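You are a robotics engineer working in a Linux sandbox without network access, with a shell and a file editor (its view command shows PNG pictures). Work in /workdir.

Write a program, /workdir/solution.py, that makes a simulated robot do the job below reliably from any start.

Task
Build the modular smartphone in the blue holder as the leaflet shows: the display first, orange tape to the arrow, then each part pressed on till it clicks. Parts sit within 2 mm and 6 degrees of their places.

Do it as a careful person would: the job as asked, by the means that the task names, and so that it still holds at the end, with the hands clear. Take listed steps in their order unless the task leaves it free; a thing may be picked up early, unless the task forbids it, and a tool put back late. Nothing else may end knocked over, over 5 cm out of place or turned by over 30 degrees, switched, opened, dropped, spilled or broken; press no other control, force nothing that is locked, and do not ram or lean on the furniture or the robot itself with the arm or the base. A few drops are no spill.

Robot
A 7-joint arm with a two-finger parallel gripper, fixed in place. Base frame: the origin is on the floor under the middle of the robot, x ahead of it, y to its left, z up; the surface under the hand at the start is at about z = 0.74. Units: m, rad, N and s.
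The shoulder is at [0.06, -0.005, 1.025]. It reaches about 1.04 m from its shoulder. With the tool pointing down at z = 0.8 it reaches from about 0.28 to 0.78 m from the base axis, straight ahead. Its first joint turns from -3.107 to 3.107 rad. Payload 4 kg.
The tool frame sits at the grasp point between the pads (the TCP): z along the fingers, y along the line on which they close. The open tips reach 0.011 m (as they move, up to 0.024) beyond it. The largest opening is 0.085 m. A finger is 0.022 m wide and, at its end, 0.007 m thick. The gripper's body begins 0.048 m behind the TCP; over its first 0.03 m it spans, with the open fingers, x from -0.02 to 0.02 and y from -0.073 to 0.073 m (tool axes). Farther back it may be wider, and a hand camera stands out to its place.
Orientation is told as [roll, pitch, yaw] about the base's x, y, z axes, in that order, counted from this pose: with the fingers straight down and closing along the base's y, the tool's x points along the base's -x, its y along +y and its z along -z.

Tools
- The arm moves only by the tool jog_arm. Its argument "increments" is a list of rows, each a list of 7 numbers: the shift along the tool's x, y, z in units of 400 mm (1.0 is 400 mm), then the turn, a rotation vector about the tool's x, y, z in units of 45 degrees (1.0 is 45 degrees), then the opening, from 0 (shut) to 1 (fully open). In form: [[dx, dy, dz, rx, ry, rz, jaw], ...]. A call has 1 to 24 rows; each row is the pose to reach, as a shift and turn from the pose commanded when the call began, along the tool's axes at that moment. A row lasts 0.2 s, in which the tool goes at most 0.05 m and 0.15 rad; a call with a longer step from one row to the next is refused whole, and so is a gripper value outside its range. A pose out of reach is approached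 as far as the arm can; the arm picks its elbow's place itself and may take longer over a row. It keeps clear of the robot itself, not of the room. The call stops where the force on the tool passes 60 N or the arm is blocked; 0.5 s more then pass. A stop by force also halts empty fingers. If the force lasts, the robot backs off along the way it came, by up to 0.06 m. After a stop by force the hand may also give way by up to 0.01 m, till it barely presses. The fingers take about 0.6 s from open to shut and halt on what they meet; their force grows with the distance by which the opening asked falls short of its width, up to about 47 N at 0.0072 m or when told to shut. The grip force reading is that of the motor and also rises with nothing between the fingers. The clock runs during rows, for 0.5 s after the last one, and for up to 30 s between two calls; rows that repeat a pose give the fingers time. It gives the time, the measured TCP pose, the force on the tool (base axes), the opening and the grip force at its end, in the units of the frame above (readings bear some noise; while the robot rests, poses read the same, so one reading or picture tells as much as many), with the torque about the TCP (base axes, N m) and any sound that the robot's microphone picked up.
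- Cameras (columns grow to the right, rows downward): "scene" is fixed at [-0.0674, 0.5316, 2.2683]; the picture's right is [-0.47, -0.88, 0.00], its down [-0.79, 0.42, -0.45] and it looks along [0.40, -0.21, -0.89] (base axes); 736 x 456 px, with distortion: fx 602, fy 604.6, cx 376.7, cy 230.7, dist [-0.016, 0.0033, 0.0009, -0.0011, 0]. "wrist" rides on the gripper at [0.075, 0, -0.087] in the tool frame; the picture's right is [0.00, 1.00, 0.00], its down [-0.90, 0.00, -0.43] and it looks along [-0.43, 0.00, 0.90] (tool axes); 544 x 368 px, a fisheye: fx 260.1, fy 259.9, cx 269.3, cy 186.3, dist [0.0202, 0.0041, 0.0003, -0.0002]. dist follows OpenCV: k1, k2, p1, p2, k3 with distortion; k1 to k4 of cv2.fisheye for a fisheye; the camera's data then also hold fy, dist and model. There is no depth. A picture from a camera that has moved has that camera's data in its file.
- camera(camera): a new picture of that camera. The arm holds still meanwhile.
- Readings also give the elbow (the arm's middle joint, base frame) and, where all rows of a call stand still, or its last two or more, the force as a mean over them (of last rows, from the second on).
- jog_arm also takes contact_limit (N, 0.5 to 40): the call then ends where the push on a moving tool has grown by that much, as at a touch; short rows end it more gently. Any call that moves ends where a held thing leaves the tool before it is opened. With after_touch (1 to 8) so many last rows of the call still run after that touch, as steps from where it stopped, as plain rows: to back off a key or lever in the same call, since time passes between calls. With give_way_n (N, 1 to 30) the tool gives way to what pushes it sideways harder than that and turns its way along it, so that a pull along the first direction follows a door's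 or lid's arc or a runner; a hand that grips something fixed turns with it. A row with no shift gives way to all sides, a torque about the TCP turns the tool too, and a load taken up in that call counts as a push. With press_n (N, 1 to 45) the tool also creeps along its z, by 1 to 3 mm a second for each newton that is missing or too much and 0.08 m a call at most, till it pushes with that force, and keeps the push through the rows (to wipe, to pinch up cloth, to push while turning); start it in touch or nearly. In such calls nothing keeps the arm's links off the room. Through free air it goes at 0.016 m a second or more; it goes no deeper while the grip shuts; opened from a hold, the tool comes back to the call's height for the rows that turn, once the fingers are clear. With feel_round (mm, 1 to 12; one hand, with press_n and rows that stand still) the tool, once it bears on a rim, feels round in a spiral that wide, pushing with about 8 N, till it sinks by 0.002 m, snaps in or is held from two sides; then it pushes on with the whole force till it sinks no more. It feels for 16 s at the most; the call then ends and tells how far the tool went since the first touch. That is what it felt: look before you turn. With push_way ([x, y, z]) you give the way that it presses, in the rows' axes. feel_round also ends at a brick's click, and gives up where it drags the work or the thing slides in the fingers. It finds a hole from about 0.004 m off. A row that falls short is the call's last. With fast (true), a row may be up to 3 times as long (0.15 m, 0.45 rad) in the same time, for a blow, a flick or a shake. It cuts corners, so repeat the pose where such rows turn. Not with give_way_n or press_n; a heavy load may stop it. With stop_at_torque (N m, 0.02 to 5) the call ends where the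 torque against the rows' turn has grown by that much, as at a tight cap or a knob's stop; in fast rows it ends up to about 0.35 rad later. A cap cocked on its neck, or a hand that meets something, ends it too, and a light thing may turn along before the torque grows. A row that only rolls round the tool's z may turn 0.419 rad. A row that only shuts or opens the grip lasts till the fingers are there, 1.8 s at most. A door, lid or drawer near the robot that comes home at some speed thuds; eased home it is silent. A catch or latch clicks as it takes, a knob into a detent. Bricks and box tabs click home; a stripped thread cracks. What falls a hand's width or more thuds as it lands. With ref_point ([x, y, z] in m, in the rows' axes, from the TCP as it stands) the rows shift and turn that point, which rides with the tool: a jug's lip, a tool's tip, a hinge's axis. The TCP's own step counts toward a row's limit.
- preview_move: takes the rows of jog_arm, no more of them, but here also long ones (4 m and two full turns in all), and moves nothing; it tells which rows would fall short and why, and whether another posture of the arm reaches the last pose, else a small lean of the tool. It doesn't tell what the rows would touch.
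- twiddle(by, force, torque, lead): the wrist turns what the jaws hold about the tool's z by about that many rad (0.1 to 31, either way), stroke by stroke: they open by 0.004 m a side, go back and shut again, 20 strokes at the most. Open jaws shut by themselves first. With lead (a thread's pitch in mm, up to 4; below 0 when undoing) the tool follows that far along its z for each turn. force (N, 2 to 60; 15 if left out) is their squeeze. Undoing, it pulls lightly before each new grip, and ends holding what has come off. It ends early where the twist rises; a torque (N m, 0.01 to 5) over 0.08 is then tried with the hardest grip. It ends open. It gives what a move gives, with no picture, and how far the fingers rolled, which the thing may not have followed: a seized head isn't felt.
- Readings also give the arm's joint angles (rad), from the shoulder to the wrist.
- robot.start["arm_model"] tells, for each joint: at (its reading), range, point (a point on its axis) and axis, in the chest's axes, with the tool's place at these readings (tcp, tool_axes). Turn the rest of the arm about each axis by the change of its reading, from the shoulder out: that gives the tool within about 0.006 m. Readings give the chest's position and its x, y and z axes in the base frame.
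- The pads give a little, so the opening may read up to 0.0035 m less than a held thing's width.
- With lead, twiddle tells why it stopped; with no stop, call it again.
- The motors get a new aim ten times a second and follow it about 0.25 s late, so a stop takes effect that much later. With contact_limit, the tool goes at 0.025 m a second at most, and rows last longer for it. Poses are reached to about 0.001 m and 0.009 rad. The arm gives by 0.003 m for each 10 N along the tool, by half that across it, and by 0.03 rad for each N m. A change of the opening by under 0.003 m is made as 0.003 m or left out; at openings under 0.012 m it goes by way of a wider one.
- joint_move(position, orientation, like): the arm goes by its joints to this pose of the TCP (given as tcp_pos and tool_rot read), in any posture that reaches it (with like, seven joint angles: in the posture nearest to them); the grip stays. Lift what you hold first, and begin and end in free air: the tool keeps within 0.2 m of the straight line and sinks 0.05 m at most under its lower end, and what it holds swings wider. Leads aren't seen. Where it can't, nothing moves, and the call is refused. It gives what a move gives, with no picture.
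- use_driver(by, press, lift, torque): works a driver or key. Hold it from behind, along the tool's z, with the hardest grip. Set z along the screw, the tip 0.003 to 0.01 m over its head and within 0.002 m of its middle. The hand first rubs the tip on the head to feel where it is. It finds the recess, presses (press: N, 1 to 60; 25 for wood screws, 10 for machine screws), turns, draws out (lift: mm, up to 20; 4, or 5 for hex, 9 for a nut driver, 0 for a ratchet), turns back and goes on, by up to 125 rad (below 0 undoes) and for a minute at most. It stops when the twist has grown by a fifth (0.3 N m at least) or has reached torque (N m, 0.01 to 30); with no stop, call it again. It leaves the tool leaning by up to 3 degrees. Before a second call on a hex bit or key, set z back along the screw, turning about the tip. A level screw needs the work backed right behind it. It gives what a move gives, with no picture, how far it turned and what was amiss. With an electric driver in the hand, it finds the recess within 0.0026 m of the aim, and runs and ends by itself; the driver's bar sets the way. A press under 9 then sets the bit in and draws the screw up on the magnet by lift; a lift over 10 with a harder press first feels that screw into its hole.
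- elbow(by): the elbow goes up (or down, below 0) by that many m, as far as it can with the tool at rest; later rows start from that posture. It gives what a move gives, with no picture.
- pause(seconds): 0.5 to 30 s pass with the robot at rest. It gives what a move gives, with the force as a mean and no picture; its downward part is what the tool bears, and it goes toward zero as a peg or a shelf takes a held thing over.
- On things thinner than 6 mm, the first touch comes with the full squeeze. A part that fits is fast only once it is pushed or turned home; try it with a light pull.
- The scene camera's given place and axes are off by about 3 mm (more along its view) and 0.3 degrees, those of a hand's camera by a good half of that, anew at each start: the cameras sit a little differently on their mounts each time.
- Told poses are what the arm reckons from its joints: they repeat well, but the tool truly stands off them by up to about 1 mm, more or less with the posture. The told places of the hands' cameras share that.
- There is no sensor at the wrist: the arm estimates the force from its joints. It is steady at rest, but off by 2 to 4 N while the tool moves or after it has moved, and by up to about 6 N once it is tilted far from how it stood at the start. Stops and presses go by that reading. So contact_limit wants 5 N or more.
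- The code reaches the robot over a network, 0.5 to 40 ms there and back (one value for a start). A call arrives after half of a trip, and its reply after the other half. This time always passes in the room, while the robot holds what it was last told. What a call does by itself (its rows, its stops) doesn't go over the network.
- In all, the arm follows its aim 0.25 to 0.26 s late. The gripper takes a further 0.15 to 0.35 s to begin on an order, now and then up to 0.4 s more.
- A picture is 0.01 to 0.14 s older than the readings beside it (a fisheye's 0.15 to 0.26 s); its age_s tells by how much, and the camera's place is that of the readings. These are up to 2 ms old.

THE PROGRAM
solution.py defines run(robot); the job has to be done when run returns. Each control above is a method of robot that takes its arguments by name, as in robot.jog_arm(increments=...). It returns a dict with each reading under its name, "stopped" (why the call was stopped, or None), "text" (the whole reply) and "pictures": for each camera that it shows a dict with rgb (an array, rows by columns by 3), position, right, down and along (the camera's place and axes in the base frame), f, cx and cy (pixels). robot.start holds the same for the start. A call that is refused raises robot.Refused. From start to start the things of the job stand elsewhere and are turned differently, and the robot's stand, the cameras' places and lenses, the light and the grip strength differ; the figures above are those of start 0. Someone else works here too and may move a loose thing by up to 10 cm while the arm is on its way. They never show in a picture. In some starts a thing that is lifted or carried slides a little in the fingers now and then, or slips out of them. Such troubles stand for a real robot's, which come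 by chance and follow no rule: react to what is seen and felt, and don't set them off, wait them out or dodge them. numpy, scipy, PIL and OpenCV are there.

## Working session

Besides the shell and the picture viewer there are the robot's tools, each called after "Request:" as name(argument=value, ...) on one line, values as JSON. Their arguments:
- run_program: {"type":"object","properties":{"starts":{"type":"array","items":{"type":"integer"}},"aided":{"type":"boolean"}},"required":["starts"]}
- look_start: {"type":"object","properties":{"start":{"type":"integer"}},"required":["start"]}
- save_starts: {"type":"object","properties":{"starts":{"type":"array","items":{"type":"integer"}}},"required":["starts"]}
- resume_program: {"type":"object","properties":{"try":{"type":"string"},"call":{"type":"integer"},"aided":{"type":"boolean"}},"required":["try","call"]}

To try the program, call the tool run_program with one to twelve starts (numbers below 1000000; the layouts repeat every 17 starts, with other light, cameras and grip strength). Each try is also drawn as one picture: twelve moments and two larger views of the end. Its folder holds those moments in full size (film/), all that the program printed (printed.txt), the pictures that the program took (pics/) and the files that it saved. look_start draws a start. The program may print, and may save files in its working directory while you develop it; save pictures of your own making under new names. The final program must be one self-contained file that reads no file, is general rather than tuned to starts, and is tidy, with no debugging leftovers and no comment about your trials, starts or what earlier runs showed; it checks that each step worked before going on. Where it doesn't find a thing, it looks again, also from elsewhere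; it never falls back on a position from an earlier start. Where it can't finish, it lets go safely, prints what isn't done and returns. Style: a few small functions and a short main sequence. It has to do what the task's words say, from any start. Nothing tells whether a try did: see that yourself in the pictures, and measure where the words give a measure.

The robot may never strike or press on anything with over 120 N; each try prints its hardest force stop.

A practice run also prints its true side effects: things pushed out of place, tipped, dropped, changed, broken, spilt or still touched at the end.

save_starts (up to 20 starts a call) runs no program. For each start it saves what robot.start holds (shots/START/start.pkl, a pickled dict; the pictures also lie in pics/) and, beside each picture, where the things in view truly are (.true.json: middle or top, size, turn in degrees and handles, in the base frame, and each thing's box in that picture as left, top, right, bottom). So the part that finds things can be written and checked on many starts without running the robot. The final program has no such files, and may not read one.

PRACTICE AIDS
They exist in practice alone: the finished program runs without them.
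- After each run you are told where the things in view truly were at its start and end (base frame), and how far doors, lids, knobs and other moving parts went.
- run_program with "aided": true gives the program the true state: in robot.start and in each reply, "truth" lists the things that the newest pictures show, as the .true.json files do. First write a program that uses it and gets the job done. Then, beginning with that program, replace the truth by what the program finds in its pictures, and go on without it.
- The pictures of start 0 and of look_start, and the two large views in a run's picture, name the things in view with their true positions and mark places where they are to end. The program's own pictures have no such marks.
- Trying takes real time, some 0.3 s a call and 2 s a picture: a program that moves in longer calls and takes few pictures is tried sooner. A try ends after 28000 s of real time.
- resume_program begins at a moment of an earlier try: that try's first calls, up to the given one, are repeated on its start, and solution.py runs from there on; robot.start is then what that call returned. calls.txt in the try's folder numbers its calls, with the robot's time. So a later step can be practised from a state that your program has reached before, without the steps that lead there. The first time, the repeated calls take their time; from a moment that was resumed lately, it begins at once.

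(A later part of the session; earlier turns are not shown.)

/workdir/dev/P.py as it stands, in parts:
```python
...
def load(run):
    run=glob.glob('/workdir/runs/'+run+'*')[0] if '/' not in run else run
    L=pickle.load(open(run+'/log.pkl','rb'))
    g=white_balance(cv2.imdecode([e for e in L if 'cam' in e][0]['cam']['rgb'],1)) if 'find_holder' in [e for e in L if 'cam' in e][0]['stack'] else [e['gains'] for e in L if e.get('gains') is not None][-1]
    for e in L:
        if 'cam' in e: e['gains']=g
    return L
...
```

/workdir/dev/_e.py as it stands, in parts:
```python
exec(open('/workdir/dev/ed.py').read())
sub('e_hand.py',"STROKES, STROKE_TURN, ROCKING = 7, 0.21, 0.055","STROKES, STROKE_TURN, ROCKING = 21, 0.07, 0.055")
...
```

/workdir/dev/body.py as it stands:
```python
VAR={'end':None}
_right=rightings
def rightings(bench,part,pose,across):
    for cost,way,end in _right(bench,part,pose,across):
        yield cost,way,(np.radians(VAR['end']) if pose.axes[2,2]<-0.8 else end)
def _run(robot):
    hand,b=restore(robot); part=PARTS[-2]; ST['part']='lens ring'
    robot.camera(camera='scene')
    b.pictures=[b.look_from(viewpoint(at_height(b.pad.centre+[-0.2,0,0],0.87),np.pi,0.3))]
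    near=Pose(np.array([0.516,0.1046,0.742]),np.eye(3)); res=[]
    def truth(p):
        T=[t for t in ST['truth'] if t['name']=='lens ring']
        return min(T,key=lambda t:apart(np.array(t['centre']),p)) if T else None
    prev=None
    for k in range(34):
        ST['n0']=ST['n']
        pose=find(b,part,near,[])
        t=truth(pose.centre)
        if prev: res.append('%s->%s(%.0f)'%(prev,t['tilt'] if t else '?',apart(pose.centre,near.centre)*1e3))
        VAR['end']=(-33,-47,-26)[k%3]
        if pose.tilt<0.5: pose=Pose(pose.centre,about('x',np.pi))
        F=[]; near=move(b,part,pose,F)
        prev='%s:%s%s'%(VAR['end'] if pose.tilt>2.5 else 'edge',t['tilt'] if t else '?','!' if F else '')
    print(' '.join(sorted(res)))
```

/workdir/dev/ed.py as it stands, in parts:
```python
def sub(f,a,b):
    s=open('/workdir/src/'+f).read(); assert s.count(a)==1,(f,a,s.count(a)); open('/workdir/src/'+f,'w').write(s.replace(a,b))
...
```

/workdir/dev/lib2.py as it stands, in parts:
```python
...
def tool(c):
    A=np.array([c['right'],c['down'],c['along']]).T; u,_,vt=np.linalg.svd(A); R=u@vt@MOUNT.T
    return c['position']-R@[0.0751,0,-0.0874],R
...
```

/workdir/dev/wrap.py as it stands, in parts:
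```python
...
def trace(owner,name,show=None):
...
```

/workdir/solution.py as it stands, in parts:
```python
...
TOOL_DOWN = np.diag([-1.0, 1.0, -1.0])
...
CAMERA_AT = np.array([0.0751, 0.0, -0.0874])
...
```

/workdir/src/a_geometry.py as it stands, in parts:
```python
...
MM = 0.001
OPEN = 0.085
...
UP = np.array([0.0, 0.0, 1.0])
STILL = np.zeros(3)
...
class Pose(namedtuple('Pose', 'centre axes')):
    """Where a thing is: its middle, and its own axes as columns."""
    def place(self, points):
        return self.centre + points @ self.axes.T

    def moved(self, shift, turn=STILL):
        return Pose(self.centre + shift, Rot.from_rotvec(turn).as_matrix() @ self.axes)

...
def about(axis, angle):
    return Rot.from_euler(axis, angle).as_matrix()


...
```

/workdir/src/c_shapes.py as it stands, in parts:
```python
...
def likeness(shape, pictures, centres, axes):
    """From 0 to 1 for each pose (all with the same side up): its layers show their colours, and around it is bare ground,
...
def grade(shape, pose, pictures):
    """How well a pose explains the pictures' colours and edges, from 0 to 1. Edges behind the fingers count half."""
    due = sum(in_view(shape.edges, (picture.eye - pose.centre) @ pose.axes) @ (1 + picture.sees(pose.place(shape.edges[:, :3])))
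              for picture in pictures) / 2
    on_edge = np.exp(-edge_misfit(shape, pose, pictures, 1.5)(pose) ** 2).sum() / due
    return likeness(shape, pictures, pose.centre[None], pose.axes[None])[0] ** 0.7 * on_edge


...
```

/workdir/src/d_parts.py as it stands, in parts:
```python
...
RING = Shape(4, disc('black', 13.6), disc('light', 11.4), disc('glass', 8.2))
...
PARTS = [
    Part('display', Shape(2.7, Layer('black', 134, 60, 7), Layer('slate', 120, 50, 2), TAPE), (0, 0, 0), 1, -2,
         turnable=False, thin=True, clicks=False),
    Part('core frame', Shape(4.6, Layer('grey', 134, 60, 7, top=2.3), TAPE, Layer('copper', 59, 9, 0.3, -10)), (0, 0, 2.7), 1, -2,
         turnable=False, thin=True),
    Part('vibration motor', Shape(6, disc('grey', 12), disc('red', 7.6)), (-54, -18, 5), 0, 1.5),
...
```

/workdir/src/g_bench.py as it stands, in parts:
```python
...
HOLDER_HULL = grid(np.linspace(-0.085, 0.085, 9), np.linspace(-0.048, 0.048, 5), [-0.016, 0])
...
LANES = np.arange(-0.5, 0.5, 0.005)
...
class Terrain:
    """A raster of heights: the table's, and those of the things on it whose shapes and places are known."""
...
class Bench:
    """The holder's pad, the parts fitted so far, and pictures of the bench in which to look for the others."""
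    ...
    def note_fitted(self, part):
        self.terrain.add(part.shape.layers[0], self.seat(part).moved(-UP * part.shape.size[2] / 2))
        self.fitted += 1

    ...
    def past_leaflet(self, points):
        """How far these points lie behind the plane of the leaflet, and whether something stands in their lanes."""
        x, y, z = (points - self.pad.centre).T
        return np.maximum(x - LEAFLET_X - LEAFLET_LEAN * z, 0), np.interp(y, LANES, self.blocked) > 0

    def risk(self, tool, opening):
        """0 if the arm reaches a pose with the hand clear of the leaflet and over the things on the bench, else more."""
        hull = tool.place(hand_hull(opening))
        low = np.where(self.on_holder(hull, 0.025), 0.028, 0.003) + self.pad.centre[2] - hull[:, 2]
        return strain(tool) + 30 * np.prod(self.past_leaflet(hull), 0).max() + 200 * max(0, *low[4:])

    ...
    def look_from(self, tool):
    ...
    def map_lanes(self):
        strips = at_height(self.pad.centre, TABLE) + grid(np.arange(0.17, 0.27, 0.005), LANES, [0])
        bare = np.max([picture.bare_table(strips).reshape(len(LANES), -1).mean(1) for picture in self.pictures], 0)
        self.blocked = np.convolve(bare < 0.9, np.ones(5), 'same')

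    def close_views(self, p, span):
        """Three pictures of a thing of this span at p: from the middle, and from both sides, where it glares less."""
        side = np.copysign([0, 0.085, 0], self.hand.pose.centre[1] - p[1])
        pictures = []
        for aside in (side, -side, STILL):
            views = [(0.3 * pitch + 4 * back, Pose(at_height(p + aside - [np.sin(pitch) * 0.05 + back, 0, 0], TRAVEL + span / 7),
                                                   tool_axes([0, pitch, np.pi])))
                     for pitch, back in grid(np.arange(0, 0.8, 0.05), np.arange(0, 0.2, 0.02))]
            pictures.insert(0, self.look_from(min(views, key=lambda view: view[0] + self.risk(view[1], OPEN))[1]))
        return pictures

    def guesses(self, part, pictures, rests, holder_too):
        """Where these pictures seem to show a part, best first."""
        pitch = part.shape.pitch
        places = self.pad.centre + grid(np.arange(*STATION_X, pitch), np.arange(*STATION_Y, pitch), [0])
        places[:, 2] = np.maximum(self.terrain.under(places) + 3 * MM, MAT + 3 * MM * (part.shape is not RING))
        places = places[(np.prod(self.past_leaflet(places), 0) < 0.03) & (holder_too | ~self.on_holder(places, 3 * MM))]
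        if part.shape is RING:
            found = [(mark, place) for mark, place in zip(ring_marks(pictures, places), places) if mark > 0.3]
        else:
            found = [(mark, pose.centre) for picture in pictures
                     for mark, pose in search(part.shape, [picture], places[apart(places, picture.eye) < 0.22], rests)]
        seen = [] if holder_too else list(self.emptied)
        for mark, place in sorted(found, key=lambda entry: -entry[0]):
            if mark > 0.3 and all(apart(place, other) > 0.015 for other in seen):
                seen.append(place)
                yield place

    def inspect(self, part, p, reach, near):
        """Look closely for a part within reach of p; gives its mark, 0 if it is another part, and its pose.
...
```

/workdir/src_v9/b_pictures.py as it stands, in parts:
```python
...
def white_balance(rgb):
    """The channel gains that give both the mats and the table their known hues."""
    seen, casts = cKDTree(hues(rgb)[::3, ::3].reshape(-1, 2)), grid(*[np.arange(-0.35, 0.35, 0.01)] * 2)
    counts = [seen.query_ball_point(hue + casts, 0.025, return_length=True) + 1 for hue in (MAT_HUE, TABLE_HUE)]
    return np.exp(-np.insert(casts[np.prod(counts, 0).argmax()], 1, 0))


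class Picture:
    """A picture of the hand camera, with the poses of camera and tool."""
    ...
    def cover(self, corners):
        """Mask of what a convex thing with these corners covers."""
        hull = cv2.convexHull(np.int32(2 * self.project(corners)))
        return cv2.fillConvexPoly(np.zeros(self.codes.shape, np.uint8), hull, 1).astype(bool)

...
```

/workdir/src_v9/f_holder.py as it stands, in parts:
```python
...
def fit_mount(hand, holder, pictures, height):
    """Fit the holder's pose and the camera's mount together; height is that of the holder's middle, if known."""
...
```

Request:
run_program(starts=[150,151,152,153,154,155,156], aided=false)

```text
start 150: the program ran to its end; ended at 1904 s after 1433 calls; force stops 0; side effects: none; picture: runs/065_start150/film.png
truly, at the start (base frame, m): display module middle [0.515, 0.447, 0.753], turned -90.0 degrees; core frame middle [0.61, 0.447, 0.754], turned -90.0 degrees; speaker module middle [0.539, 0.092, 0.755], turned -108.0 degrees; charging port module middle [0.523, 0.042, 0.755], turned -108.0 degrees; vibration motor middle [0.507, -0.007, 0.755], turned -108.0 degrees; module bracket middle [0.657, -0.111, 0.754], turned -108.0 degrees; logic board middle [0.515, 0.333, 0.753], turned -90.0 degrees; processor shield middle [0.491, -0.057, 0.754], turned -108.0 degrees; sim holder middle [0.575, 0.025, 0.754], turned -108.0 degrees; wide camera middle [0.559, -0.024, 0.754], turned -108.0 degrees; zoom camera middle [0.543, -0.074, 0.754], turned -108.0 degrees; earpiece module middle [0.644, 0.057, 0.754], turned -108.0 degrees; slim battery middle [0.61, 0.333, 0.755], turned -90.0 degrees; charging coil middle [0.705, 0.333, 0.754], turned -90.0 degrees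; teal back shell middle [0.705, 0.447, 0.755], turned -90.0 degrees; camera bezel middle [0.681, -0.037, 0.754], turned -108.0 degrees
truly, at the end (base frame, m): display module middle [0.635, 0.195, 0.757], turned -90.0 degrees; core frame middle [0.635, 0.195, 0.761], turned -90.0 degrees; teal back shell middle [0.635, 0.195, 0.766], turned -90.0 degrees; camera bezel middle [0.644, 0.14, 0.773], turned -90.0 degrees; lens ring middle [0.652, 0.14, 0.776], turned 90.0 degrees; lens ring middle [0.636, 0.14, 0.776], turned -45.0 degrees; module parts board middle [0.605, -0.012, 0.748], turned -108.0 degrees; phone leaflet middle [0.883, 0.175, 0.873], turned -89.0 degrees; housing parts board middle [0.61, 0.407, 0.749], turned -90.0 degrees; spares board middle [0.61, -0.275, 0.749], turned -90.0 degrees

start 151: the program ran to its end; ended at 1321 s after 1078 calls; force stops 0; side effects: none; picture: runs/065_start151/film.png
truly, at the start (base frame, m): display module middle [0.414, 0.297, 0.753], turned -91.0 degrees; core frame middle [0.509, 0.295, 0.754], turned -91.0 degrees; speaker module middle [0.382, -0.085, 0.755], turned -94.0 degrees; charging port module middle [0.379, -0.137, 0.755], turned -94.0 degrees; vibration motor middle [0.375, -0.188, 0.755], turned -94.0 degrees; module bracket middle [0.546, -0.252, 0.754], turned -94.0 degrees; logic board middle [0.412, 0.183, 0.753], turned -91.0 degrees; processor shield middle [0.372, -0.24, 0.754], turned -94.0 degrees; radio shield middle [0.437, -0.088, 0.754], turned -94.0 degrees; sim holder middle [0.434, -0.14, 0.754], turned -94.0 degrees; wide camera middle [0.43, -0.192, 0.754], turned -94.0 degrees; zoom camera middle [0.427, -0.244, 0.754], turned -94.0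 degrees; earpiece module middle [0.492, -0.092, 0.754], turned -94.0 degrees; slim battery middle [0.507, 0.181, 0.755], turned -91.0 degrees; charging coil middle [0.602, 0.18, 0.754], turned -91.0 degrees; teal back shell middle [0.604, 0.294, 0.755], turned -91.0 degrees
truly, at the end (base frame, m): display module middle [0.535, 0.045, 0.757], turned -90.0 degrees; core frame middle [0.535, 0.045, 0.761], turned -90.0 degrees; teal back shell middle [0.535, 0.045, 0.766], turned -90.0 degrees; camera bezel middle [0.544, -0.01, 0.773], turned -90.0 degrees; lens ring middle [0.552, -0.01, 0.776], turned 40.0 degrees; lens ring middle [0.536, -0.01, 0.776], turned -2.0 degrees; module parts board middle [0.472, -0.169, 0.748], turned -94.0 degrees; phone leaflet middle [0.789, 0.045, 0.873], turned -90.0 degrees; housing parts board middle [0.508, 0.255, 0.749], turned -91.0 degrees; spares board middle [0.51, -0.425, 0.749], turned -90.0 degrees

start 152: the program ran to its end; ended at 1439 s after 1135 calls; force stops 1, the hardest at 60 N; side effects: none; picture: runs/065_start152/film.png
truly, at the start (base frame, m): display module middle [0.465, 0.447, 0.753], turned -90.0 degrees; core frame middle [0.56, 0.447, 0.754], turned -90.0 degrees; speaker module middle [0.474, 0.071, 0.755], turned -86.0 degrees; charging port module middle [0.477, 0.019, 0.755], turned -86.0 degrees; vibration motor middle [0.481, -0.033, 0.755], turned -86.0 degrees; module bracket middle [0.659, -0.074, 0.754], turned -86.0 degrees; logic board middle [0.465, 0.333, 0.753], turned -90.0 degrees; processor shield middle [0.484, -0.085, 0.754], turned -86.0 degrees; radio shield middle [0.529, 0.074, 0.754], turned -86.0 degrees; sim holder middle [0.532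, 0.022, 0.754], turned -86.0 degrees; wide camera middle [0.536, -0.03, 0.754], turned -86.0 degrees; zoom camera middle [0.539, -0.082, 0.754], turned -86.0 degrees; earpiece module middle [0.584, 0.078, 0.754], turned -86.0 degrees; slim battery middle [0.56, 0.333, 0.755], turned -90.0 degrees; charging coil middle [0.655, 0.333, 0.754], turned -90.0 degrees; teal back shell middle [0.655, 0.447, 0.755], turned -90.0 degrees
truly, at the end (base frame, m): display module middle [0.585, 0.195, 0.757], turned -90.0 degrees; core frame middle [0.585, 0.195, 0.761], turned -90.0 degrees; teal back shell middle [0.585, 0.195, 0.766], turned -90.0 degrees; camera bezel middle [0.594, 0.14, 0.773], turned -90.0 degrees; lens ring middle [0.586, 0.14, 0.776], turned -95.0 degrees; lens ring middle [0.602, 0.14, 0.776], turned -2.0 degrees; module parts board middle [0.574, -0.001, 0.748], turned -86.0 degrees; phone leaflet middle [0.823, 0.216, 0.873], turned -90.0 degrees; housing parts board middle [0.56, 0.407, 0.749], turned -90.0 degrees; spares board middle [0.56, -0.275, 0.749], turned -90.0 degrees

start 153: the program ran to its end; ended at 1576 s after 1209 calls; force stops 0; side effects: none; picture: runs/065_start153/film.png
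truly, at the start (base frame, m): display module middle [0.536, 0.43, 0.753], turned -88.0 degrees; core frame middle [0.631, 0.434, 0.754], turned -88.0 degrees; speaker module middle [0.6, 0.082, 0.755], turned -90.0 degrees; charging port module middle [0.6, 0.03, 0.755], turned -90.0 degrees; vibration motor middle [0.601, -0.022, 0.755], turned -90.0 degrees; module bracket middle [0.776, -0.072, 0.754], turned -90.0 degrees; logic board middle [0.541, 0.316, 0.753], turned -88.0 degrees; processor shield middle [0.601, -0.074, 0.754], turned -90.0 degrees; radio shield middle [0.655, 0.082, 0.754], turned -90.0 degrees; sim holder middle [0.655, 0.031, 0.754], turned -90.0 degrees; wide camera middle [0.656, -0.021, 0.754], turned -90.0 degrees; zoom camera middle [0.656, -0.074, 0.754], turned -90.0 degrees; earpiece module middle [0.71, 0.083, 0.754], turned -90.0 degrees; slim battery middle [0.636, 0.32, 0.755], turned -88.0 degrees; charging coil middle [0.731, 0.324, 0.754], turned -88.0 degrees; teal back shell middle [0.726, 0.437, 0.755], turned -88.0 degrees
truly, at the end (base frame, m): display module middle [0.685, 0.195, 0.757], turned -90.0 degrees; core frame middle [0.685, 0.195, 0.761], turned -90.0 degrees; teal back shell middle [0.685, 0.195, 0.766], turned -90.0 degrees; camera bezel middle [0.694, 0.14, 0.773], turned -88.0 degrees; lens ring middle [0.702, 0.14, 0.776], turned 1.0 degrees; lens ring middle [0.686, 0.14, 0.776], turned -3.0 degrees; module parts board middle [0.696, 0.004, 0.748], turned -90.0 degrees; phone leaflet middle [0.938, 0.194, 0.873], turned -90.0 degrees; housing parts board middle [0.633, 0.394, 0.749], turned -88.0 degrees; spares board middle [0.66, -0.275, 0.749], turned -90.0 degrees

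start 154: the program ran to its end; ended at 1423 s after 1134 calls; force stops 0; side effects: none; picture: runs/065_start154/film.png
truly, at the start (base frame, m): display module middle [0.468, 0.382, 0.753], turned -89.0 degrees; core frame middle [0.563, 0.383, 0.754], turned -89.0 degrees; speaker module middle [0.458, 0.006, 0.755], turned -82.0 degrees; charging port module middle [0.465, -0.046, 0.755], turned -82.0 degrees; vibration motor middle [0.472, -0.097, 0.755], turned -82.0 degrees; module bracket middle [0.653, -0.124, 0.754], turned -82.0 degrees; logic board middle [0.47, 0.268, 0.753], turned -89.0 degrees; processor shield middle [0.48, -0.149, 0.754], turned -82.0 degrees; radio shield middle [0.512, 0.013, 0.754], turned -82.0 degrees; sim holder middle [0.52, -0.038, 0.754], turned -82.0 degrees; wide camera middle [0.527, -0.09, 0.754], turned -82.0 degrees; zoom camera middle [0.534, -0.141, 0.754], turned -82.0 degrees; earpiece module middle [0.567, 0.021, 0.754], turned -82.0 degrees; slim battery middle [0.565, 0.269, 0.755], turned -89.0 degrees; charging coil middle [0.66, 0.271, 0.754], turned -89.0 degrees; teal back shell middle [0.658, 0.385, 0.755], turned -89.0 degrees
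truly, at the end (base frame, m): display module middle [0.585, 0.145, 0.757], turned -90.0 degrees; core frame middle [0.585, 0.145, 0.761], turned -90.0 degrees; teal back shell middle [0.585, 0.145, 0.766], turned -90.0 degrees; camera bezel middle [0.594, 0.09, 0.773], turned -90.0 degrees; lens ring middle [0.586, 0.09, 0.776], turned 177.0 degrees; lens ring middle [0.602, 0.09, 0.776], turned 134.0 degrees; module parts board middle [0.563, -0.058, 0.748], turned -82.0 degrees; phone leaflet middle [0.836, 0.205, 0.873], turned -87.0 degrees; housing parts board middle [0.563, 0.343, 0.749], turned -89.0 degrees; spares board middle [0.56, -0.325, 0.749], turned -90.0 degrees

start 155: the program ran to its end; ended at 1686 s after 1349 calls; force stops 1, the hardest at 60 N; side effects: none; picture: runs/065_start155/film.png
truly, at the start (base frame, m): display module middle [0.557, 0.301, 0.753], turned -90.0 degrees; core frame middle [0.652, 0.3, 0.754], turned -90.0 degrees; speaker module middle [0.527, -0.106, 0.755], turned -90.0 degrees; charging port module middle [0.526, -0.158, 0.755], turned -90.0 degrees; vibration motor middle [0.526, -0.21, 0.755], turned -90.0 degrees; module bracket middle [0.701, -0.263, 0.754], turned -90.0 degrees; logic board middle [0.556, 0.187, 0.753], turned -90.0 degrees; processor shield middle [0.526, -0.262, 0.754], turned -90.0 degrees; radio shield middle [0.582, -0.106, 0.754], turned -90.0 degrees; sim holder middle [0.581, -0.158, 0.754], turned -90.0 degrees; wide camera middle [0.581, -0.21, 0.754], turned -90.0 degrees; zoom camera middle [0.581, -0.262, 0.754], turned -90.0 degrees; earpiece module middle [0.637, -0.106, 0.754], turned -90.0 degrees; slim battery middle [0.651, 0.186, 0.755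], turned -90.0 degrees; charging coil middle [0.746, 0.186, 0.754], turned -90.0 degrees; teal back shell middle [0.747, 0.3, 0.755], turned -90.0 degrees
truly, at the end (base frame, m): display module middle [0.685, 0.045, 0.757], turned -90.0 degrees; core frame middle [0.685, 0.045, 0.761], turned -90.0 degrees; teal back shell middle [0.685, 0.045, 0.766], turned -90.0 degrees; camera bezel middle [0.694, -0.01, 0.773], turned -90.0 degrees; lens ring middle [0.702, -0.01, 0.776], turned -5.0 degrees; lens ring middle [0.93, -0.153, 0.742], turned -56.0 degrees; spares board middle [0.66, -0.425, 0.749], turned -90.0 degrees; module parts board middle [0.621, -0.184, 0.748], turned -90.0 degrees; cracked display middle [0.56, -0.485, 0.754], turned -90.0 degrees; knurled case screw middle [0.746, -0.61, 0.774], turned -90.0 degrees; new display middle [0.705, -0.61, 0.764], turned -90.0 degrees; yellow front cover middle [0.685, -0.61, 0.768], turned -90.0 degrees; display retainer middle [0.685, -0.61, 0.765], turned -90.0 degrees; handset body middle [0.685, -0.61, 0.762], turned -90.0 degrees; keypad middle [0.657, -0.61, 0.771], turned -90.0 degrees; repair leaflet middle [0.939, -0.61, 0.873], turned -90.0 degrees
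Stopped: the second lens ring was not found. Not fitted: second lens ring

start 156: the program ran to its end; ended at 1519 s after 1207 calls; force stops 1, the hardest at 60 N; side effects: none; picture: runs/065_start156/film.png
truly, at the start (base frame, m): display module middle [0.475, 0.335, 0.753], turned -87.0 degrees; core frame middle [0.569, 0.34, 0.754], turned -87.0 degrees; speaker module middle [0.48, -0.057, 0.755], turned -89.0 degrees; charging port module middle [0.48, -0.109, 0.755], turned -89.0 degrees; vibration motor middle [0.481, -0.161, 0.755], turned -89.0 degrees; module bracket middle [0.657, -0.21, 0.754], turned -89.0 degrees; logic board middle [0.481, 0.221, 0.753], turned -87.0 degrees; processor shield middle [0.482, -0.213, 0.754], turned -89.0 degrees; radio shield middle [0.535, -0.056, 0.754], turned -89.0 degrees; sim holder middle [0.535, -0.108, 0.754], turned -89.0 degrees; wide camera middle [0.536, -0.16, 0.754], turned -89.0 degrees; zoom camera middle [0.537, -0.212, 0.754], turned -89.0 degrees; earpiece module middle [0.59, -0.055, 0.754], turned -89.0 degrees; slim battery middle [0.576, 0.226, 0.755], turned -87.0 degrees; charging coil middle [0.671, 0.232, 0.754], turned -87.0 degrees; teal back shell middle [0.664, 0.346, 0.755], turned -87.0 degrees
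truly, at the end (base frame, m): display module middle [0.585, 0.095, 0.757], turned -90.0 degrees; core frame middle [0.585, 0.095, 0.761], turned -90.0 degrees; teal back shell middle [0.585, 0.095, 0.766], turned -90.0 degrees; camera bezel middle [0.594, 0.04, 0.773], turned -90.0 degrees; lens ring middle [0.586, 0.04, 0.776], turned 131.0 degrees; lens ring middle [0.602, 0.04, 0.776], turned 132.0 degrees; module parts board middle [0.576, -0.134, 0.748], turned -89.0 degrees; phone leaflet middle [0.838, 0.109, 0.873], turned -91.0 degrees; housing parts board middle [0.572, 0.3, 0.749], turned -87.0 degrees; spares board middle [0.56, -0.375, 0.749], turned -90.0 degrees
```

```bash
cd /workdir; export OMP_NUM_THREADS=1; python3 dev/sheet_final.py 065_start155; python3 - <<'E'
import glob,json,numpy as np
fs=sorted(glob.glob('/workdir/runs/065_start155/pics/*_wrist.json'),key=lambda f:int(f.split('/')[-1].split('_')[0]))
for f in fs[10:23]+fs[-62:-30]:
    d=json.load(open(f)); print(f.split('/')[-1][:-11],np.round(d['position'],2).tolist(),np.round(d['along'],1).tolist(),end=' | ')
E
ls -d runs/*start{2,19,36,53,70,104} 2>/dev/null | tr '\n' ' '; ls shots | tr '\n' ' '
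```

```text
065_start155 51
037 [0.76, 0.05, 0.9] [-0.4, 0.0, -0.9] | 057 [0.53, 0.34, 0.98] [-0.1, 0.0, -1.0] | 060 [0.53, 0.19, 0.98] [-0.1, 0.0, -1.0] | 064 [0.53, 0.04, 0.98] [-0.1, -0.0, -1.0] | 067 [0.53, -0.1, 0.98] [-0.1, -0.0, -1.0] | 071 [0.53, -0.26, 0.98] [-0.1, 0.0, -1.0] | 074 [0.63, -0.26, 0.98] [0.4, -0.0, -0.9] | 080 [0.69, -0.26, 0.98] [-0.0, 0.0, -1.0] | 084 [0.69, -0.11, 0.98] [-0.0, -0.0, -1.0] | 087 [0.69, 0.04, 0.98] [-0.0, 0.0, -1.0] | 091 [0.69, 0.19, 0.98] [-0.0, 0.0, -1.0] | 094 [0.69, 0.34, 0.98] [-0.0, -0.0, -1.0] | 098 [0.63, 0.39, 0.92] [-0.4, 0.0, -0.9] | 1216 [0.78, -0.01, 0.9] [-0.4, 0.0, -0.9] | 1220 [0.74, -0.28, 0.9] [-0.4, 0.0, -0.9] | 1223 [0.71, -0.45, 0.92] [-0.2, -0.0, -1.0] | 1226 [0.73, -0.37, 0.91] [-0.4, -0.0, -0.9] | 1229 [0.64, -0.45, 0.9] [-0.4, 0.0, -0.9] | 1232 [0.64, -0.28, 0.9] [-0.4, 0.0, -0.9] | 1235 [0.64, -0.36, 0.9] [-0.4, 0.0, -0.9] | 1238 [0.76, -0.1, 0.9] [-0.4, -0.0, -0.9] | 1241 [0.76, 0.07, 0.9] [-0.4, -0.0, -0.9] | 1244 [0.76, -0.01, 0.9] [-0.4, 0.0, -0.9] | 1247 [0.51, 0.3, 0.98] [-0.1, 0.0, -1.0] | 1250 [0.51, 0.15, 0.98] [-0.1, 0.0, -1.0] | 1253 [0.51, 0.0, 0.98] [-0.1, -0.0, -1.0] | 1256 [0.51, -0.15, 0.98] [-0.1, -0.0, -1.0] | 1259 [0.51, -0.3, 0.97] [-0.1, 0.0, -1.0] | 1262 [0.61, -0.3, 0.98] [0.4, -0.0, -0.9] | 1267 [0.67, -0.3, 0.98] [-0.0, -0.0, -1.0] | 1270 [0.67, -0.15, 0.98] [-0.0, -0.0, -1.0] | 1273 [0.67, 0.0, 0.98] [-0.0, -0.0, -1.0] | 1276 [0.67, 0.15, 0.98] [-0.0, -0.0, -1.0] | 1279 [0.67, 0.3, 0.98] [-0.0, 0.0, -1.0] | 1282 [0.86, -0.07, 0.92] [-0.1, 0.0, -1.0] | 1287 [0.9, -0.24, 0.93] [0.2, -0.0, -1.0] | 1291 [0.87, -0.16, 0.92] [-0.2, -0.0, -1.0] | 1294 [0.78, -0.1, 0.9] [-0.4, 0.0, -0.9] | 1297 [0.78, 0.07, 0.9] [-0.4, 0.0, -0.9] | 1300 [0.78, -0.01, 0.9] [-0.4, 0.0, -0.9] | 1303 [0.76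, -0.1, 0.9] [-0.4, -0.0, -0.9] | 1306 [0.76, 0.07, 0.9] [-0.4, -0.0, -0.9] | 1309 [0.76, -0.01, 0.9] [-0.4, 0.0, -0.9] | 1312 [0.8, 0.22, 0.9] [-0.4, 0.0, -0.9] | 1315 [0.76, 0.39, 0.92] [-0.1, -0.0, -1.0] | runs/016_start19 runs/031_start36 runs/035_start2 runs/038_start53 runs/039_start53 runs/040_start53 runs/041_start53 runs/042_start53 runs/043_start53 runs/044_start53 runs/045_start53 runs/050_start70 runs/056_start104 0 1 10 11 12 13 14 15 16 2 3 4 5 6 7 8 9 
```

View /workdir/view/final_065_start155.png

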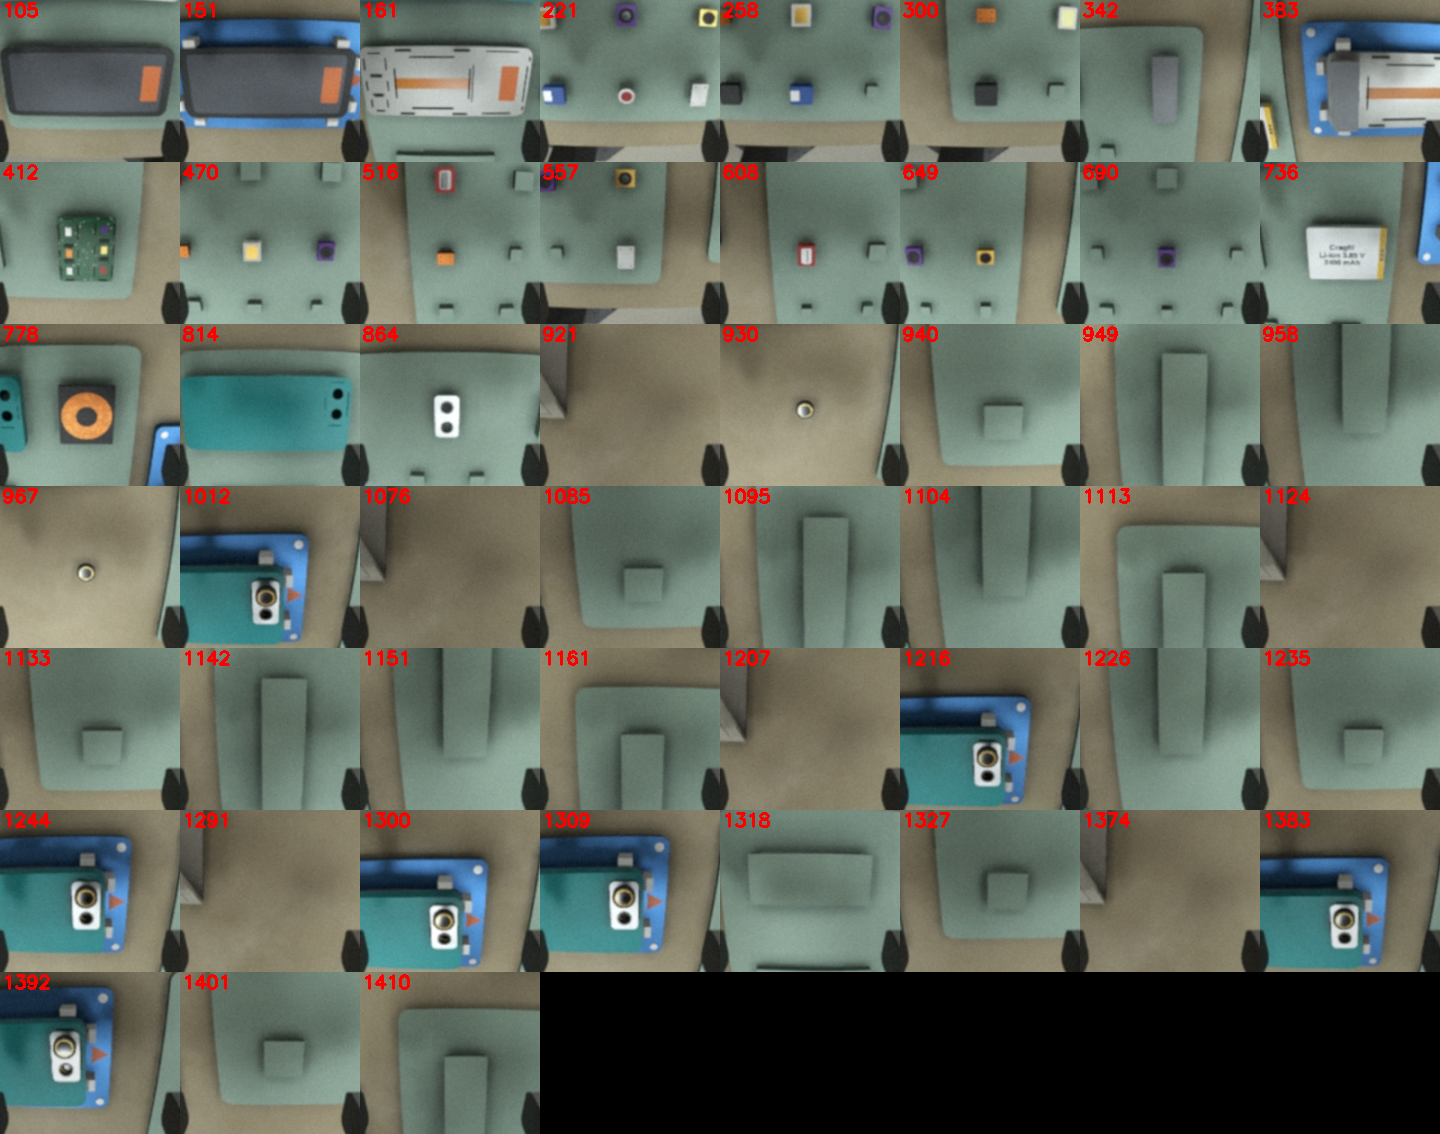

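```bash
cd /workdir && python3 - <<'E'
import glob,cv2,numpy as np,json
fs=sorted(glob.glob('/workdir/runs/065_start155/pics/*_wrist.png'),key=lambda f:int(f.split('/')[-1].split('_')[0]))
ns=[int(f.split('/')[-1].split('_')[0]) for f in fs]; i=ns.index(1076)
ims=[cv2.imread(f) for f in fs[i-2:i+1]]
for f in fs[i-2:i+1]: print(json.load(open(f[:-3]+'json'))['position'])
cv2.imwrite('view/r155.png',np.hstack(ims))
E
grep -A12 "first lens ring" runs/056_start104/trace.txt | cut -c1-170 | head -14; grep -A8 "second lens ring" runs/056_start104/trace.txt | cut -c1-170 | head -9; ls dev | tr '\n' ' '; cat dev/mkres.py | head -30
```

```text
[0.8593, -0.0686, 0.9199]
[0.904, -0.2399, 0.9278]
[0.8578, -0.1546, 0.9198]
== first lens ring #914 t=1140
    rival_mark 0.00
   inspect #914 at [ 927. -153.  745.] -> 0.41 [ 931.2 -152.8  742.3] y-11.1 t0 
    rival_mark 0.00
   inspect #925 at [567. -15. 745.] -> 0.61 [568.1 -14.4 743. ] y-92.9 t0 
   plan [568, -14, 766]@[0, 234] -> [703, -10, 799]@[0, 180] w14 
    press F5 -> -1.2 | [-0.6 0.6 -1. ]-1 [0.  0.2 -1.2]0 [0.  0.1 -1.2]4 [-0.1 0.2 -1.1]-1
   take True e [-0.1  0.1 -1.3] w 13.1 F 54
   carry True w 13.1 F 55
    press F5 -> 0.5 | [0.1 -0.2 0.6]1 [0. -0.2 0.6]2 [0. -0.2 0.5]5 [0. -0.2 0.7]0
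    rival_mark 0.00
   inspect #962 at [703. -10. 776.] -> 0.69 [703.  -10.2 777.7] y-157.9 t0 
   measure_bezel [0.6 0.4 0. ]
== second lens ring #1088 t=1355
    rival_mark 0.00
   inspect #1088 at [ 927. -153.  745.] -> 0.39 [ 930.9 -152.8  742.6] y-153.8 t0 
   inspect #1099 at [ 565. -362.  745.] -> 0.00 
   inspect #1108 at [ 762. -362.  745.] -> 0.00 
   inspect #1117 at [ 665. -364.  745.] -> 0.00 
   inspect #1126 at [ 640. -151.  745.] -> 0.00 
    rival_mark 0.00
   inspect #1135 at [ 927. -153.  745.] -> 0.41 [ 930.9 -152.9  743.3] y-4.4 t0 
D.py P.py R.py _e.py _res.py body.py c1.py c2.py c3.py cal2.py col1.py col2.py drop.py drop_small.py ds.pkl dv.py e1.py e10.py e11.py e12.py e13.py e14.py e15.py e16.py e17.py e18.py e19.py e2.py e20.py e21.py e22.py e23.py e3.py e4.py e5.py e6.py e7.py e8.py e9.py ed.py edge.py exp3.py exp4.py exp5.py exp6.py exp7.py exp8.py exp9.py explore1.py explore2.py fing.py fit.py fit_holder.py flip.py geo.py hand_old.py lg.py lib.py lib2.py mk3.py mk5.py mkds.py mkres.py old_relief.py poses0.pkl poses1.pkl rg.py ringlib.py rings.py sheet_final.py slips.py sm.py t1.py t10.py t11.py t12.py t13.py t14.py t2.py t20.py t21.py t22.py t23.py t24.py t25.py t26.py t27.py t28.py t29.py t3.py t30.py t31.py t32.py t33.py t34.py t4.py t40.py t41.py t42.py t43.py t44.py t45.py t46.py t47.py t48.py t49.py t5.py t50.py t51.py t52.py t53.py t54.py t60.py t61.py t62.py t63.py t64.py t65.py t66.py t67.py t68.py t69.py t70.py t71.py t72.py t73.py t74.py t75.py t76.py t80.py t81.py t82.py t83.py t90.py t91.py t92.py v1.png wk.py wrap.py x15.pkl x15b.pkl # usage: mkres.py run call body.py  -> dev/_res.py with restored bench
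import sys,pickle,glob,re,numpy as np
exec(open('/workdir/dev/P.py').read())
run,call,body=sys.argv[1],int(sys.argv[2]),sys.argv[3]
d=glob.glob('/workdir/runs/'+run+'*')[0]
L=pickle.load(open(d+'/log.pkl','rb'))
C=[e for e in L if 'cam' in e and e['n']<=call]
offs=[]
for e in C:
    prev=[q for q in L if q['n']<e['n'] and 'tcp_pos' in q][-1]
    if e.get('gains') is not None: offs.append(pic(e).tool.centre-prev['tcp_pos'])
l=[l for l in open(d+'/trace.txt') if l.strip().startswith('calibrate')][-1]
v=[float(x) for x in re.findall(r'-?[\d.]+',l)[:4]]
last=[e for e in L if e['n']<=call and 'increments' in e['kw']][-1]
part=[e for e in L if e['n']>call][0]['part']
src='''
def restore(robot):
    hand=Hand(robot); hand.mount=np.array(%r); hand.gains=np.array(%r); hand.offsets=[np.array(%r)]*30; hand.opening=%r
    b=Bench.__new__(Bench); b.hand=hand; b.close=[]; b.emptied=[]; b.pictures=[]; b.blocked=np.ones_like(LANES); b.bezel_shift=STILL
    b.pad=Pose(np.array(%r)*MM,about('z',np.radians(%r))); k=[p.name for p in PARTS].index(%r)
    b.fitted=0; b.taken=set(); b.terrain=Terrain(b.pad)
    for q in PARTS[:k]: b.note_fitted(q)
    return hand,b
'''%(C[-1]['mount'].tolist(),C[-1]['gains'].tolist(),np.mean(offs,0).tolist(),last['kw']['increments'][-1][6]*0.085,v[:3],v[3],part)
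open('/workdir/dev/_res.py','w').write(src+open(body).read())
```

View /workdir/view/r155.png

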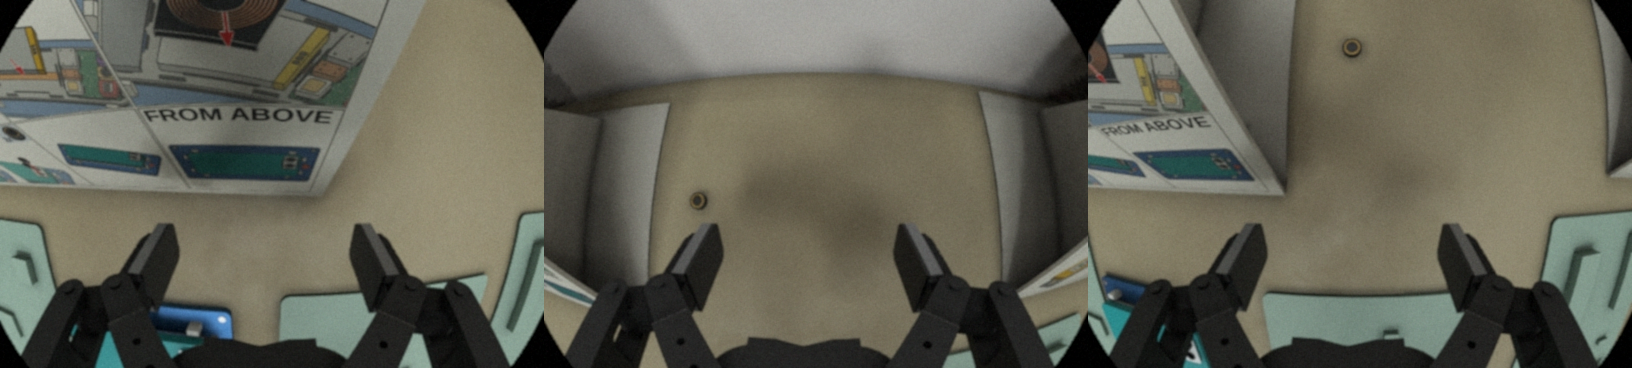

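```bash
cd /workdir && export OMP_NUM_THREADS=1; cat > dev/off.py <<'E'
# offline bench from a final-build run's saved pictures
import glob,json,cv2,numpy as np,types
exec(''.join(open(f).read() for f in sorted(glob.glob('/workdir/src/[a-z]_*.py'))))
def load(run):
    fs=sorted(glob.glob(f'/workdir/runs/{run}/pics/*_wrist.png'),key=lambda f:int(f.split('/')[-1].split('_')[0]))[1:]
    D={}
    for f in fs:
        d=json.load(open(f[:-3]+'json')); d={k:np.array(v) if isinstance(v,list) else v for k,v in d.items()}
        d['rgb']=cv2.imread(f)[...,::-1].copy(); D[int(f.split('/')[-1].split('_')[0])]=d
    return D
def offline(run,centre,fitted):
    D=load(run); ns=list(D); gains=white_balance(D[ns[0]]['rgb']); hand=types.SimpleNamespace(mount=np.zeros(6))
    P=[Picture(D[n],hand.mount,gains,OPEN) for n in ns[1:10]]
    h=fit_mount(hand,Pose(np.array([*centre,0.748]),about('z',-np.pi/2)),P,None); h=fit_mount(hand,h,P,0.748)
    b=Bench.__new__(Bench); b.hand=hand; b.fitted=0; b.taken=set(); b.close=[]; b.emptied=[]; b.bezel_shift=STILL
    b.pad=h.moved(UP*8*MM); b.terrain=Terrain(b.pad)
    def pic(n):
        p=Picture(D[n],hand.mount,gains,OPEN); p.holder=p.cover(b.pad.place(HOLDER_HULL)); return p
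    b.pictures=[pic(n) for n in ns[10:21]]; b.map_lanes()
    for q in PARTS[:fitted]: b.note_fitted(q)
    return b,pic,ns
E
cat > dev/t93.py <<'E'
exec(open('/workdir/dev/off.py').read())
b,pic,ns=offline('065_start155',(0.685,0.045),17); part=PARTS[17]
print('free lanes y',np.round(LANES[b.blocked==0]+b.pad.centre[1],3))
def hides(eye,p): return np.prod(b.past_leaflet(np.linspace(eye,p,20)),0).max()
for n,p in [(930,(0.567,-0.015,0.745))]+[(n,(0.927,-0.153,0.745)) for n in (921,1076,1124,1207,1291,1374)]:
    i=ns.index(n); P=[pic(k) for k in (ns[i],ns[i-1],ns[i-2])]; p=np.array(p); H=[hides(q.eye,p) for q in P]; out=[]
    for Q in (P,[q for q,h in zip(P,H) if not h]):
        b.close_views=lambda *a:Q
        m,pose=b.inspect(part,p,0.02,None); out.append('%.2f %s'%(m,(pose.centre*1e3).round(1) if pose else None))
        if pose: out.append('like %s'%np.round([likeness(RING,[q],pose.centre[None],pose.axes[None])[0] for q in Q],2)+' grade %s'%np.round([grade(RING,pose,[q]) for q in Q],2))
    print(n,np.round(H,3),' | '.join(out))
E
python3 dev/t93.py; python3 - <<'E'
import glob,re,collections
M=[]
for d in sorted(glob.glob('/workdir/runs/0[56]*/trace.txt')):
    if d.split('/')[-2][:3]<'054': continue
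    for blk in open(d).read().split('== ')[1:]:
        if 'lens ring' in blk[:30]:
            head=blk.split(' plan ')[0]
            ms=[float(x) for x in re.findall(r'inspect #\d+ at \[.*?\] -> ([\d.]+)',head)]
            if ms: M.append(ms)
print(sorted(m[-1] for m in M)); print('others',sorted(x for m in M for x in m[:-1] if x>0))
E
```

```text
free lanes y [-0.391 -0.386 -0.381 -0.376 -0.371 -0.366 -0.361 -0.356 -0.351 -0.346
 -0.341 -0.336 -0.331 -0.326 -0.321 -0.316 -0.311 -0.306 -0.301 -0.296
 -0.291 -0.286 -0.281 -0.276 -0.271 -0.266 -0.261 -0.256 -0.251 -0.246
 -0.241 -0.236 -0.231 -0.226 -0.221 -0.216 -0.211 -0.206 -0.201 -0.196
 -0.191 -0.186 -0.181 -0.176 -0.171 -0.166 -0.161 -0.156 -0.151 -0.146
 -0.141 -0.136 -0.131 -0.126 -0.121]
930 [0. 0. 0.] 0.47 [567.5 -15.4 743.1] | like [0.56 0.5  0.53] grade [0.43 0.5  0.48] | 0.47 [567.5 -15.4 743.1] | like [0.56 0.5  0.53] grade [0.43 0.5  0.48]
921 [0.    0.    0.059] 0.00 None | 0.48 [ 930.3 -154.2  743.5] | like [0.55 0.47] grade [0.52 0.45]
1076 [0.   0.   0.06] 0.00 None | 0.48 [ 930.6 -154.4  743.1] | like [0.55 0.46] grade [0.53 0.44]
1124 [0.   0.06 0.  ] 0.14 [ 927.1 -132.8  747.2] | like [0.  0.8 0. ] grade [0.   0.41 0.  ] | 0.49 [ 930.6 -154.2  743.3] | like [0.55 0.45] grade [0.55 0.43]
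1207 [0.    0.    0.058] 0.00 None | 0.48 [ 930.5 -154.1  742.9] | like [0.53 0.45] grade [0.53 0.44]
1291 [0.   0.   0.06] 0.13 [ 926.1 -132.1  748.3] | like [0.   0.   0.62] grade [0.   0.   0.59] | 0.48 [ 930.4 -154.2  743.3] | like [0.53 0.51] grade [0.52 0.45]
1374 [0.    0.    0.059] 0.32 [ 930.5 -154.1  743.1] | like [0.53 0.45 0.46] grade [0.53 0.41 0.04] | 0.47 [ 930.5 -154.1  743.2] | like [0.55 0.43] grade [0.54 0.4 ]
[0.42, 0.46, 0.51, 0.52, 0.53, 0.53, 0.53, 0.53, 0.53, 0.55, 0.55, 0.55, 0.55, 0.55, 0.55, 0.55, 0.56, 0.56, 0.56, 0.56, 0.57, 0.57, 0.57, 0.57, 0.57, 0.58, 0.58, 0.58, 0.58, 0.58, 0.58, 0.58, 0.58, 0.58, 0.58, 0.59, 0.59, 0.59, 0.59, 0.59, 0.59, 0.6, 0.6, 0.6, 0.6, 0.61, 0.61, 0.61, 0.62, 0.62, 0.63, 0.63, 0.64, 0.74, 0.76, 0.77]
others [0.15, 0.39, 0.41, 0.41, 0.49, 0.5]
```

```bash
cd /workdir && cat > /tmp/fix.py <<'E'
exec(open('/workdir/dev/ed.py').read())
sub('g_bench.py','''    def risk(self, tool, opening):''','''    def behind_leaflet(self, points):
        return np.prod(self.past_leaflet(points), 0) >= 0.03

    def risk(self, tool, opening):''')
sub('g_bench.py','''        """Three pictures of a thing of this span at p: from the middle, and from both sides, where it glares less."""''',
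'''        """Pictures of a thing of this span at p: from the middle, and from each side, where it glares less, unless the
        leaflet hides it from there."""''')
sub('g_bench.py','''            pictures.insert(0, self.look_from(min(views, key=lambda view: view[0] + self.risk(view[1], OPEN))[1]))
''','''            tool = min(views, key=lambda view: view[0] + self.risk(view[1], OPEN))[1]
            if aside is STILL or not self.behind_leaflet(np.linspace(tool.place(CAMERA_AT), p, 20)).any():
                pictures.insert(0, self.look_from(tool))
''')
sub('g_bench.py','''places[(np.prod(self.past_leaflet(places), 0) < 0.03) & (holder_too''','''places[~self.behind_leaflet(places) & (holder_too''')
E
python3 /tmp/fix.py && ./mk.sh final && diff data/final_v9.py solution.py; export OMP_NUM_THREADS=1; cat > dev/t94.py <<'E'
exec(open('/workdir/dev/off.py').read())
b,pic,ns=offline('065_start155',(0.685,0.045),17)
b.hand.pose=Pose(np.array([0.7,0,0.82]),TOOL_DOWN); b.look_from=lambda tool:tool.place(CAMERA_AT).round(3).tolist()
for p in [(0.927,-0.153,0.745),(0.567,-0.015,0.745),(0.78,0.0,0.752),(0.81,0.1,0.745),(0.83,0.1,0.745),(0.747,0.3,0.752),(0.85,-0.14,0.745)]: print(p,b.close_views(np.array(p),0.014))
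E
python3 dev/t94.py
```

```text
1442 solution.py
927a928,930
>     def behind_leaflet(self, points):
>         return np.prod(self.past_leaflet(points), 0) >= 0.03
> 
966c969,970
<         """Three pictures of a thing of this span at p: from the middle, and from both sides, where it glares less."""
---
>         """Pictures of a thing of this span at p: from the middle, and from each side, where it glares less, unless the
>         leaflet hides it from there."""
973c977,979
<             pictures.insert(0, self.look_from(min(views, key=lambda view: view[0] + self.risk(view[1], OPEN))[1]))
---
>             tool = min(views, key=lambda view: view[0] + self.risk(view[1], OPEN))[1]
>             if aside is STILL or not self.behind_leaflet(np.linspace(tool.place(CAMERA_AT), p, 20)).any():
>                 pictures.insert(0, self.look_from(tool))
981c987
<         places = places[(np.prod(self.past_leaflet(places), 0) < 0.03) & (holder_too | ~self.on_holder(places, 3 * MM))]
---
>         places = places[~self.behind_leaflet(places) & (holder_too | ~self.on_holder(places, 3 * MM))]
(0.927, -0.153, 0.745) [[0.858, -0.153, 0.92], [0.904, -0.238, 0.929]]
(0.567, -0.015, 0.745) [[0.642, -0.015, 0.901], [0.642, -0.1, 0.901], [0.642, 0.07, 0.901]]
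(0.78, 0.0, 0.752) [[0.841, -0.0, 0.908], [0.841, -0.085, 0.908], [0.841, 0.085, 0.908]]
(0.81, 0.1, 0.745) [[0.856, 0.1, 0.915], [0.849, 0.185, 0.917], [0.856, 0.015, 0.915]]
(0.83, 0.1, 0.745) [[0.861, 0.1, 0.92], [0.861, 0.185, 0.92], [0.861, 0.015, 0.92]]
(0.747, 0.3, 0.752) [[0.793, 0.3, 0.915], [0.77, 0.385, 0.922], [0.808, 0.215, 0.908]]
(0.85, -0.14, 0.745) [[0.861, -0.14, 0.92], [0.866, -0.225, 0.924], [0.861, -0.055, 0.92]]
```

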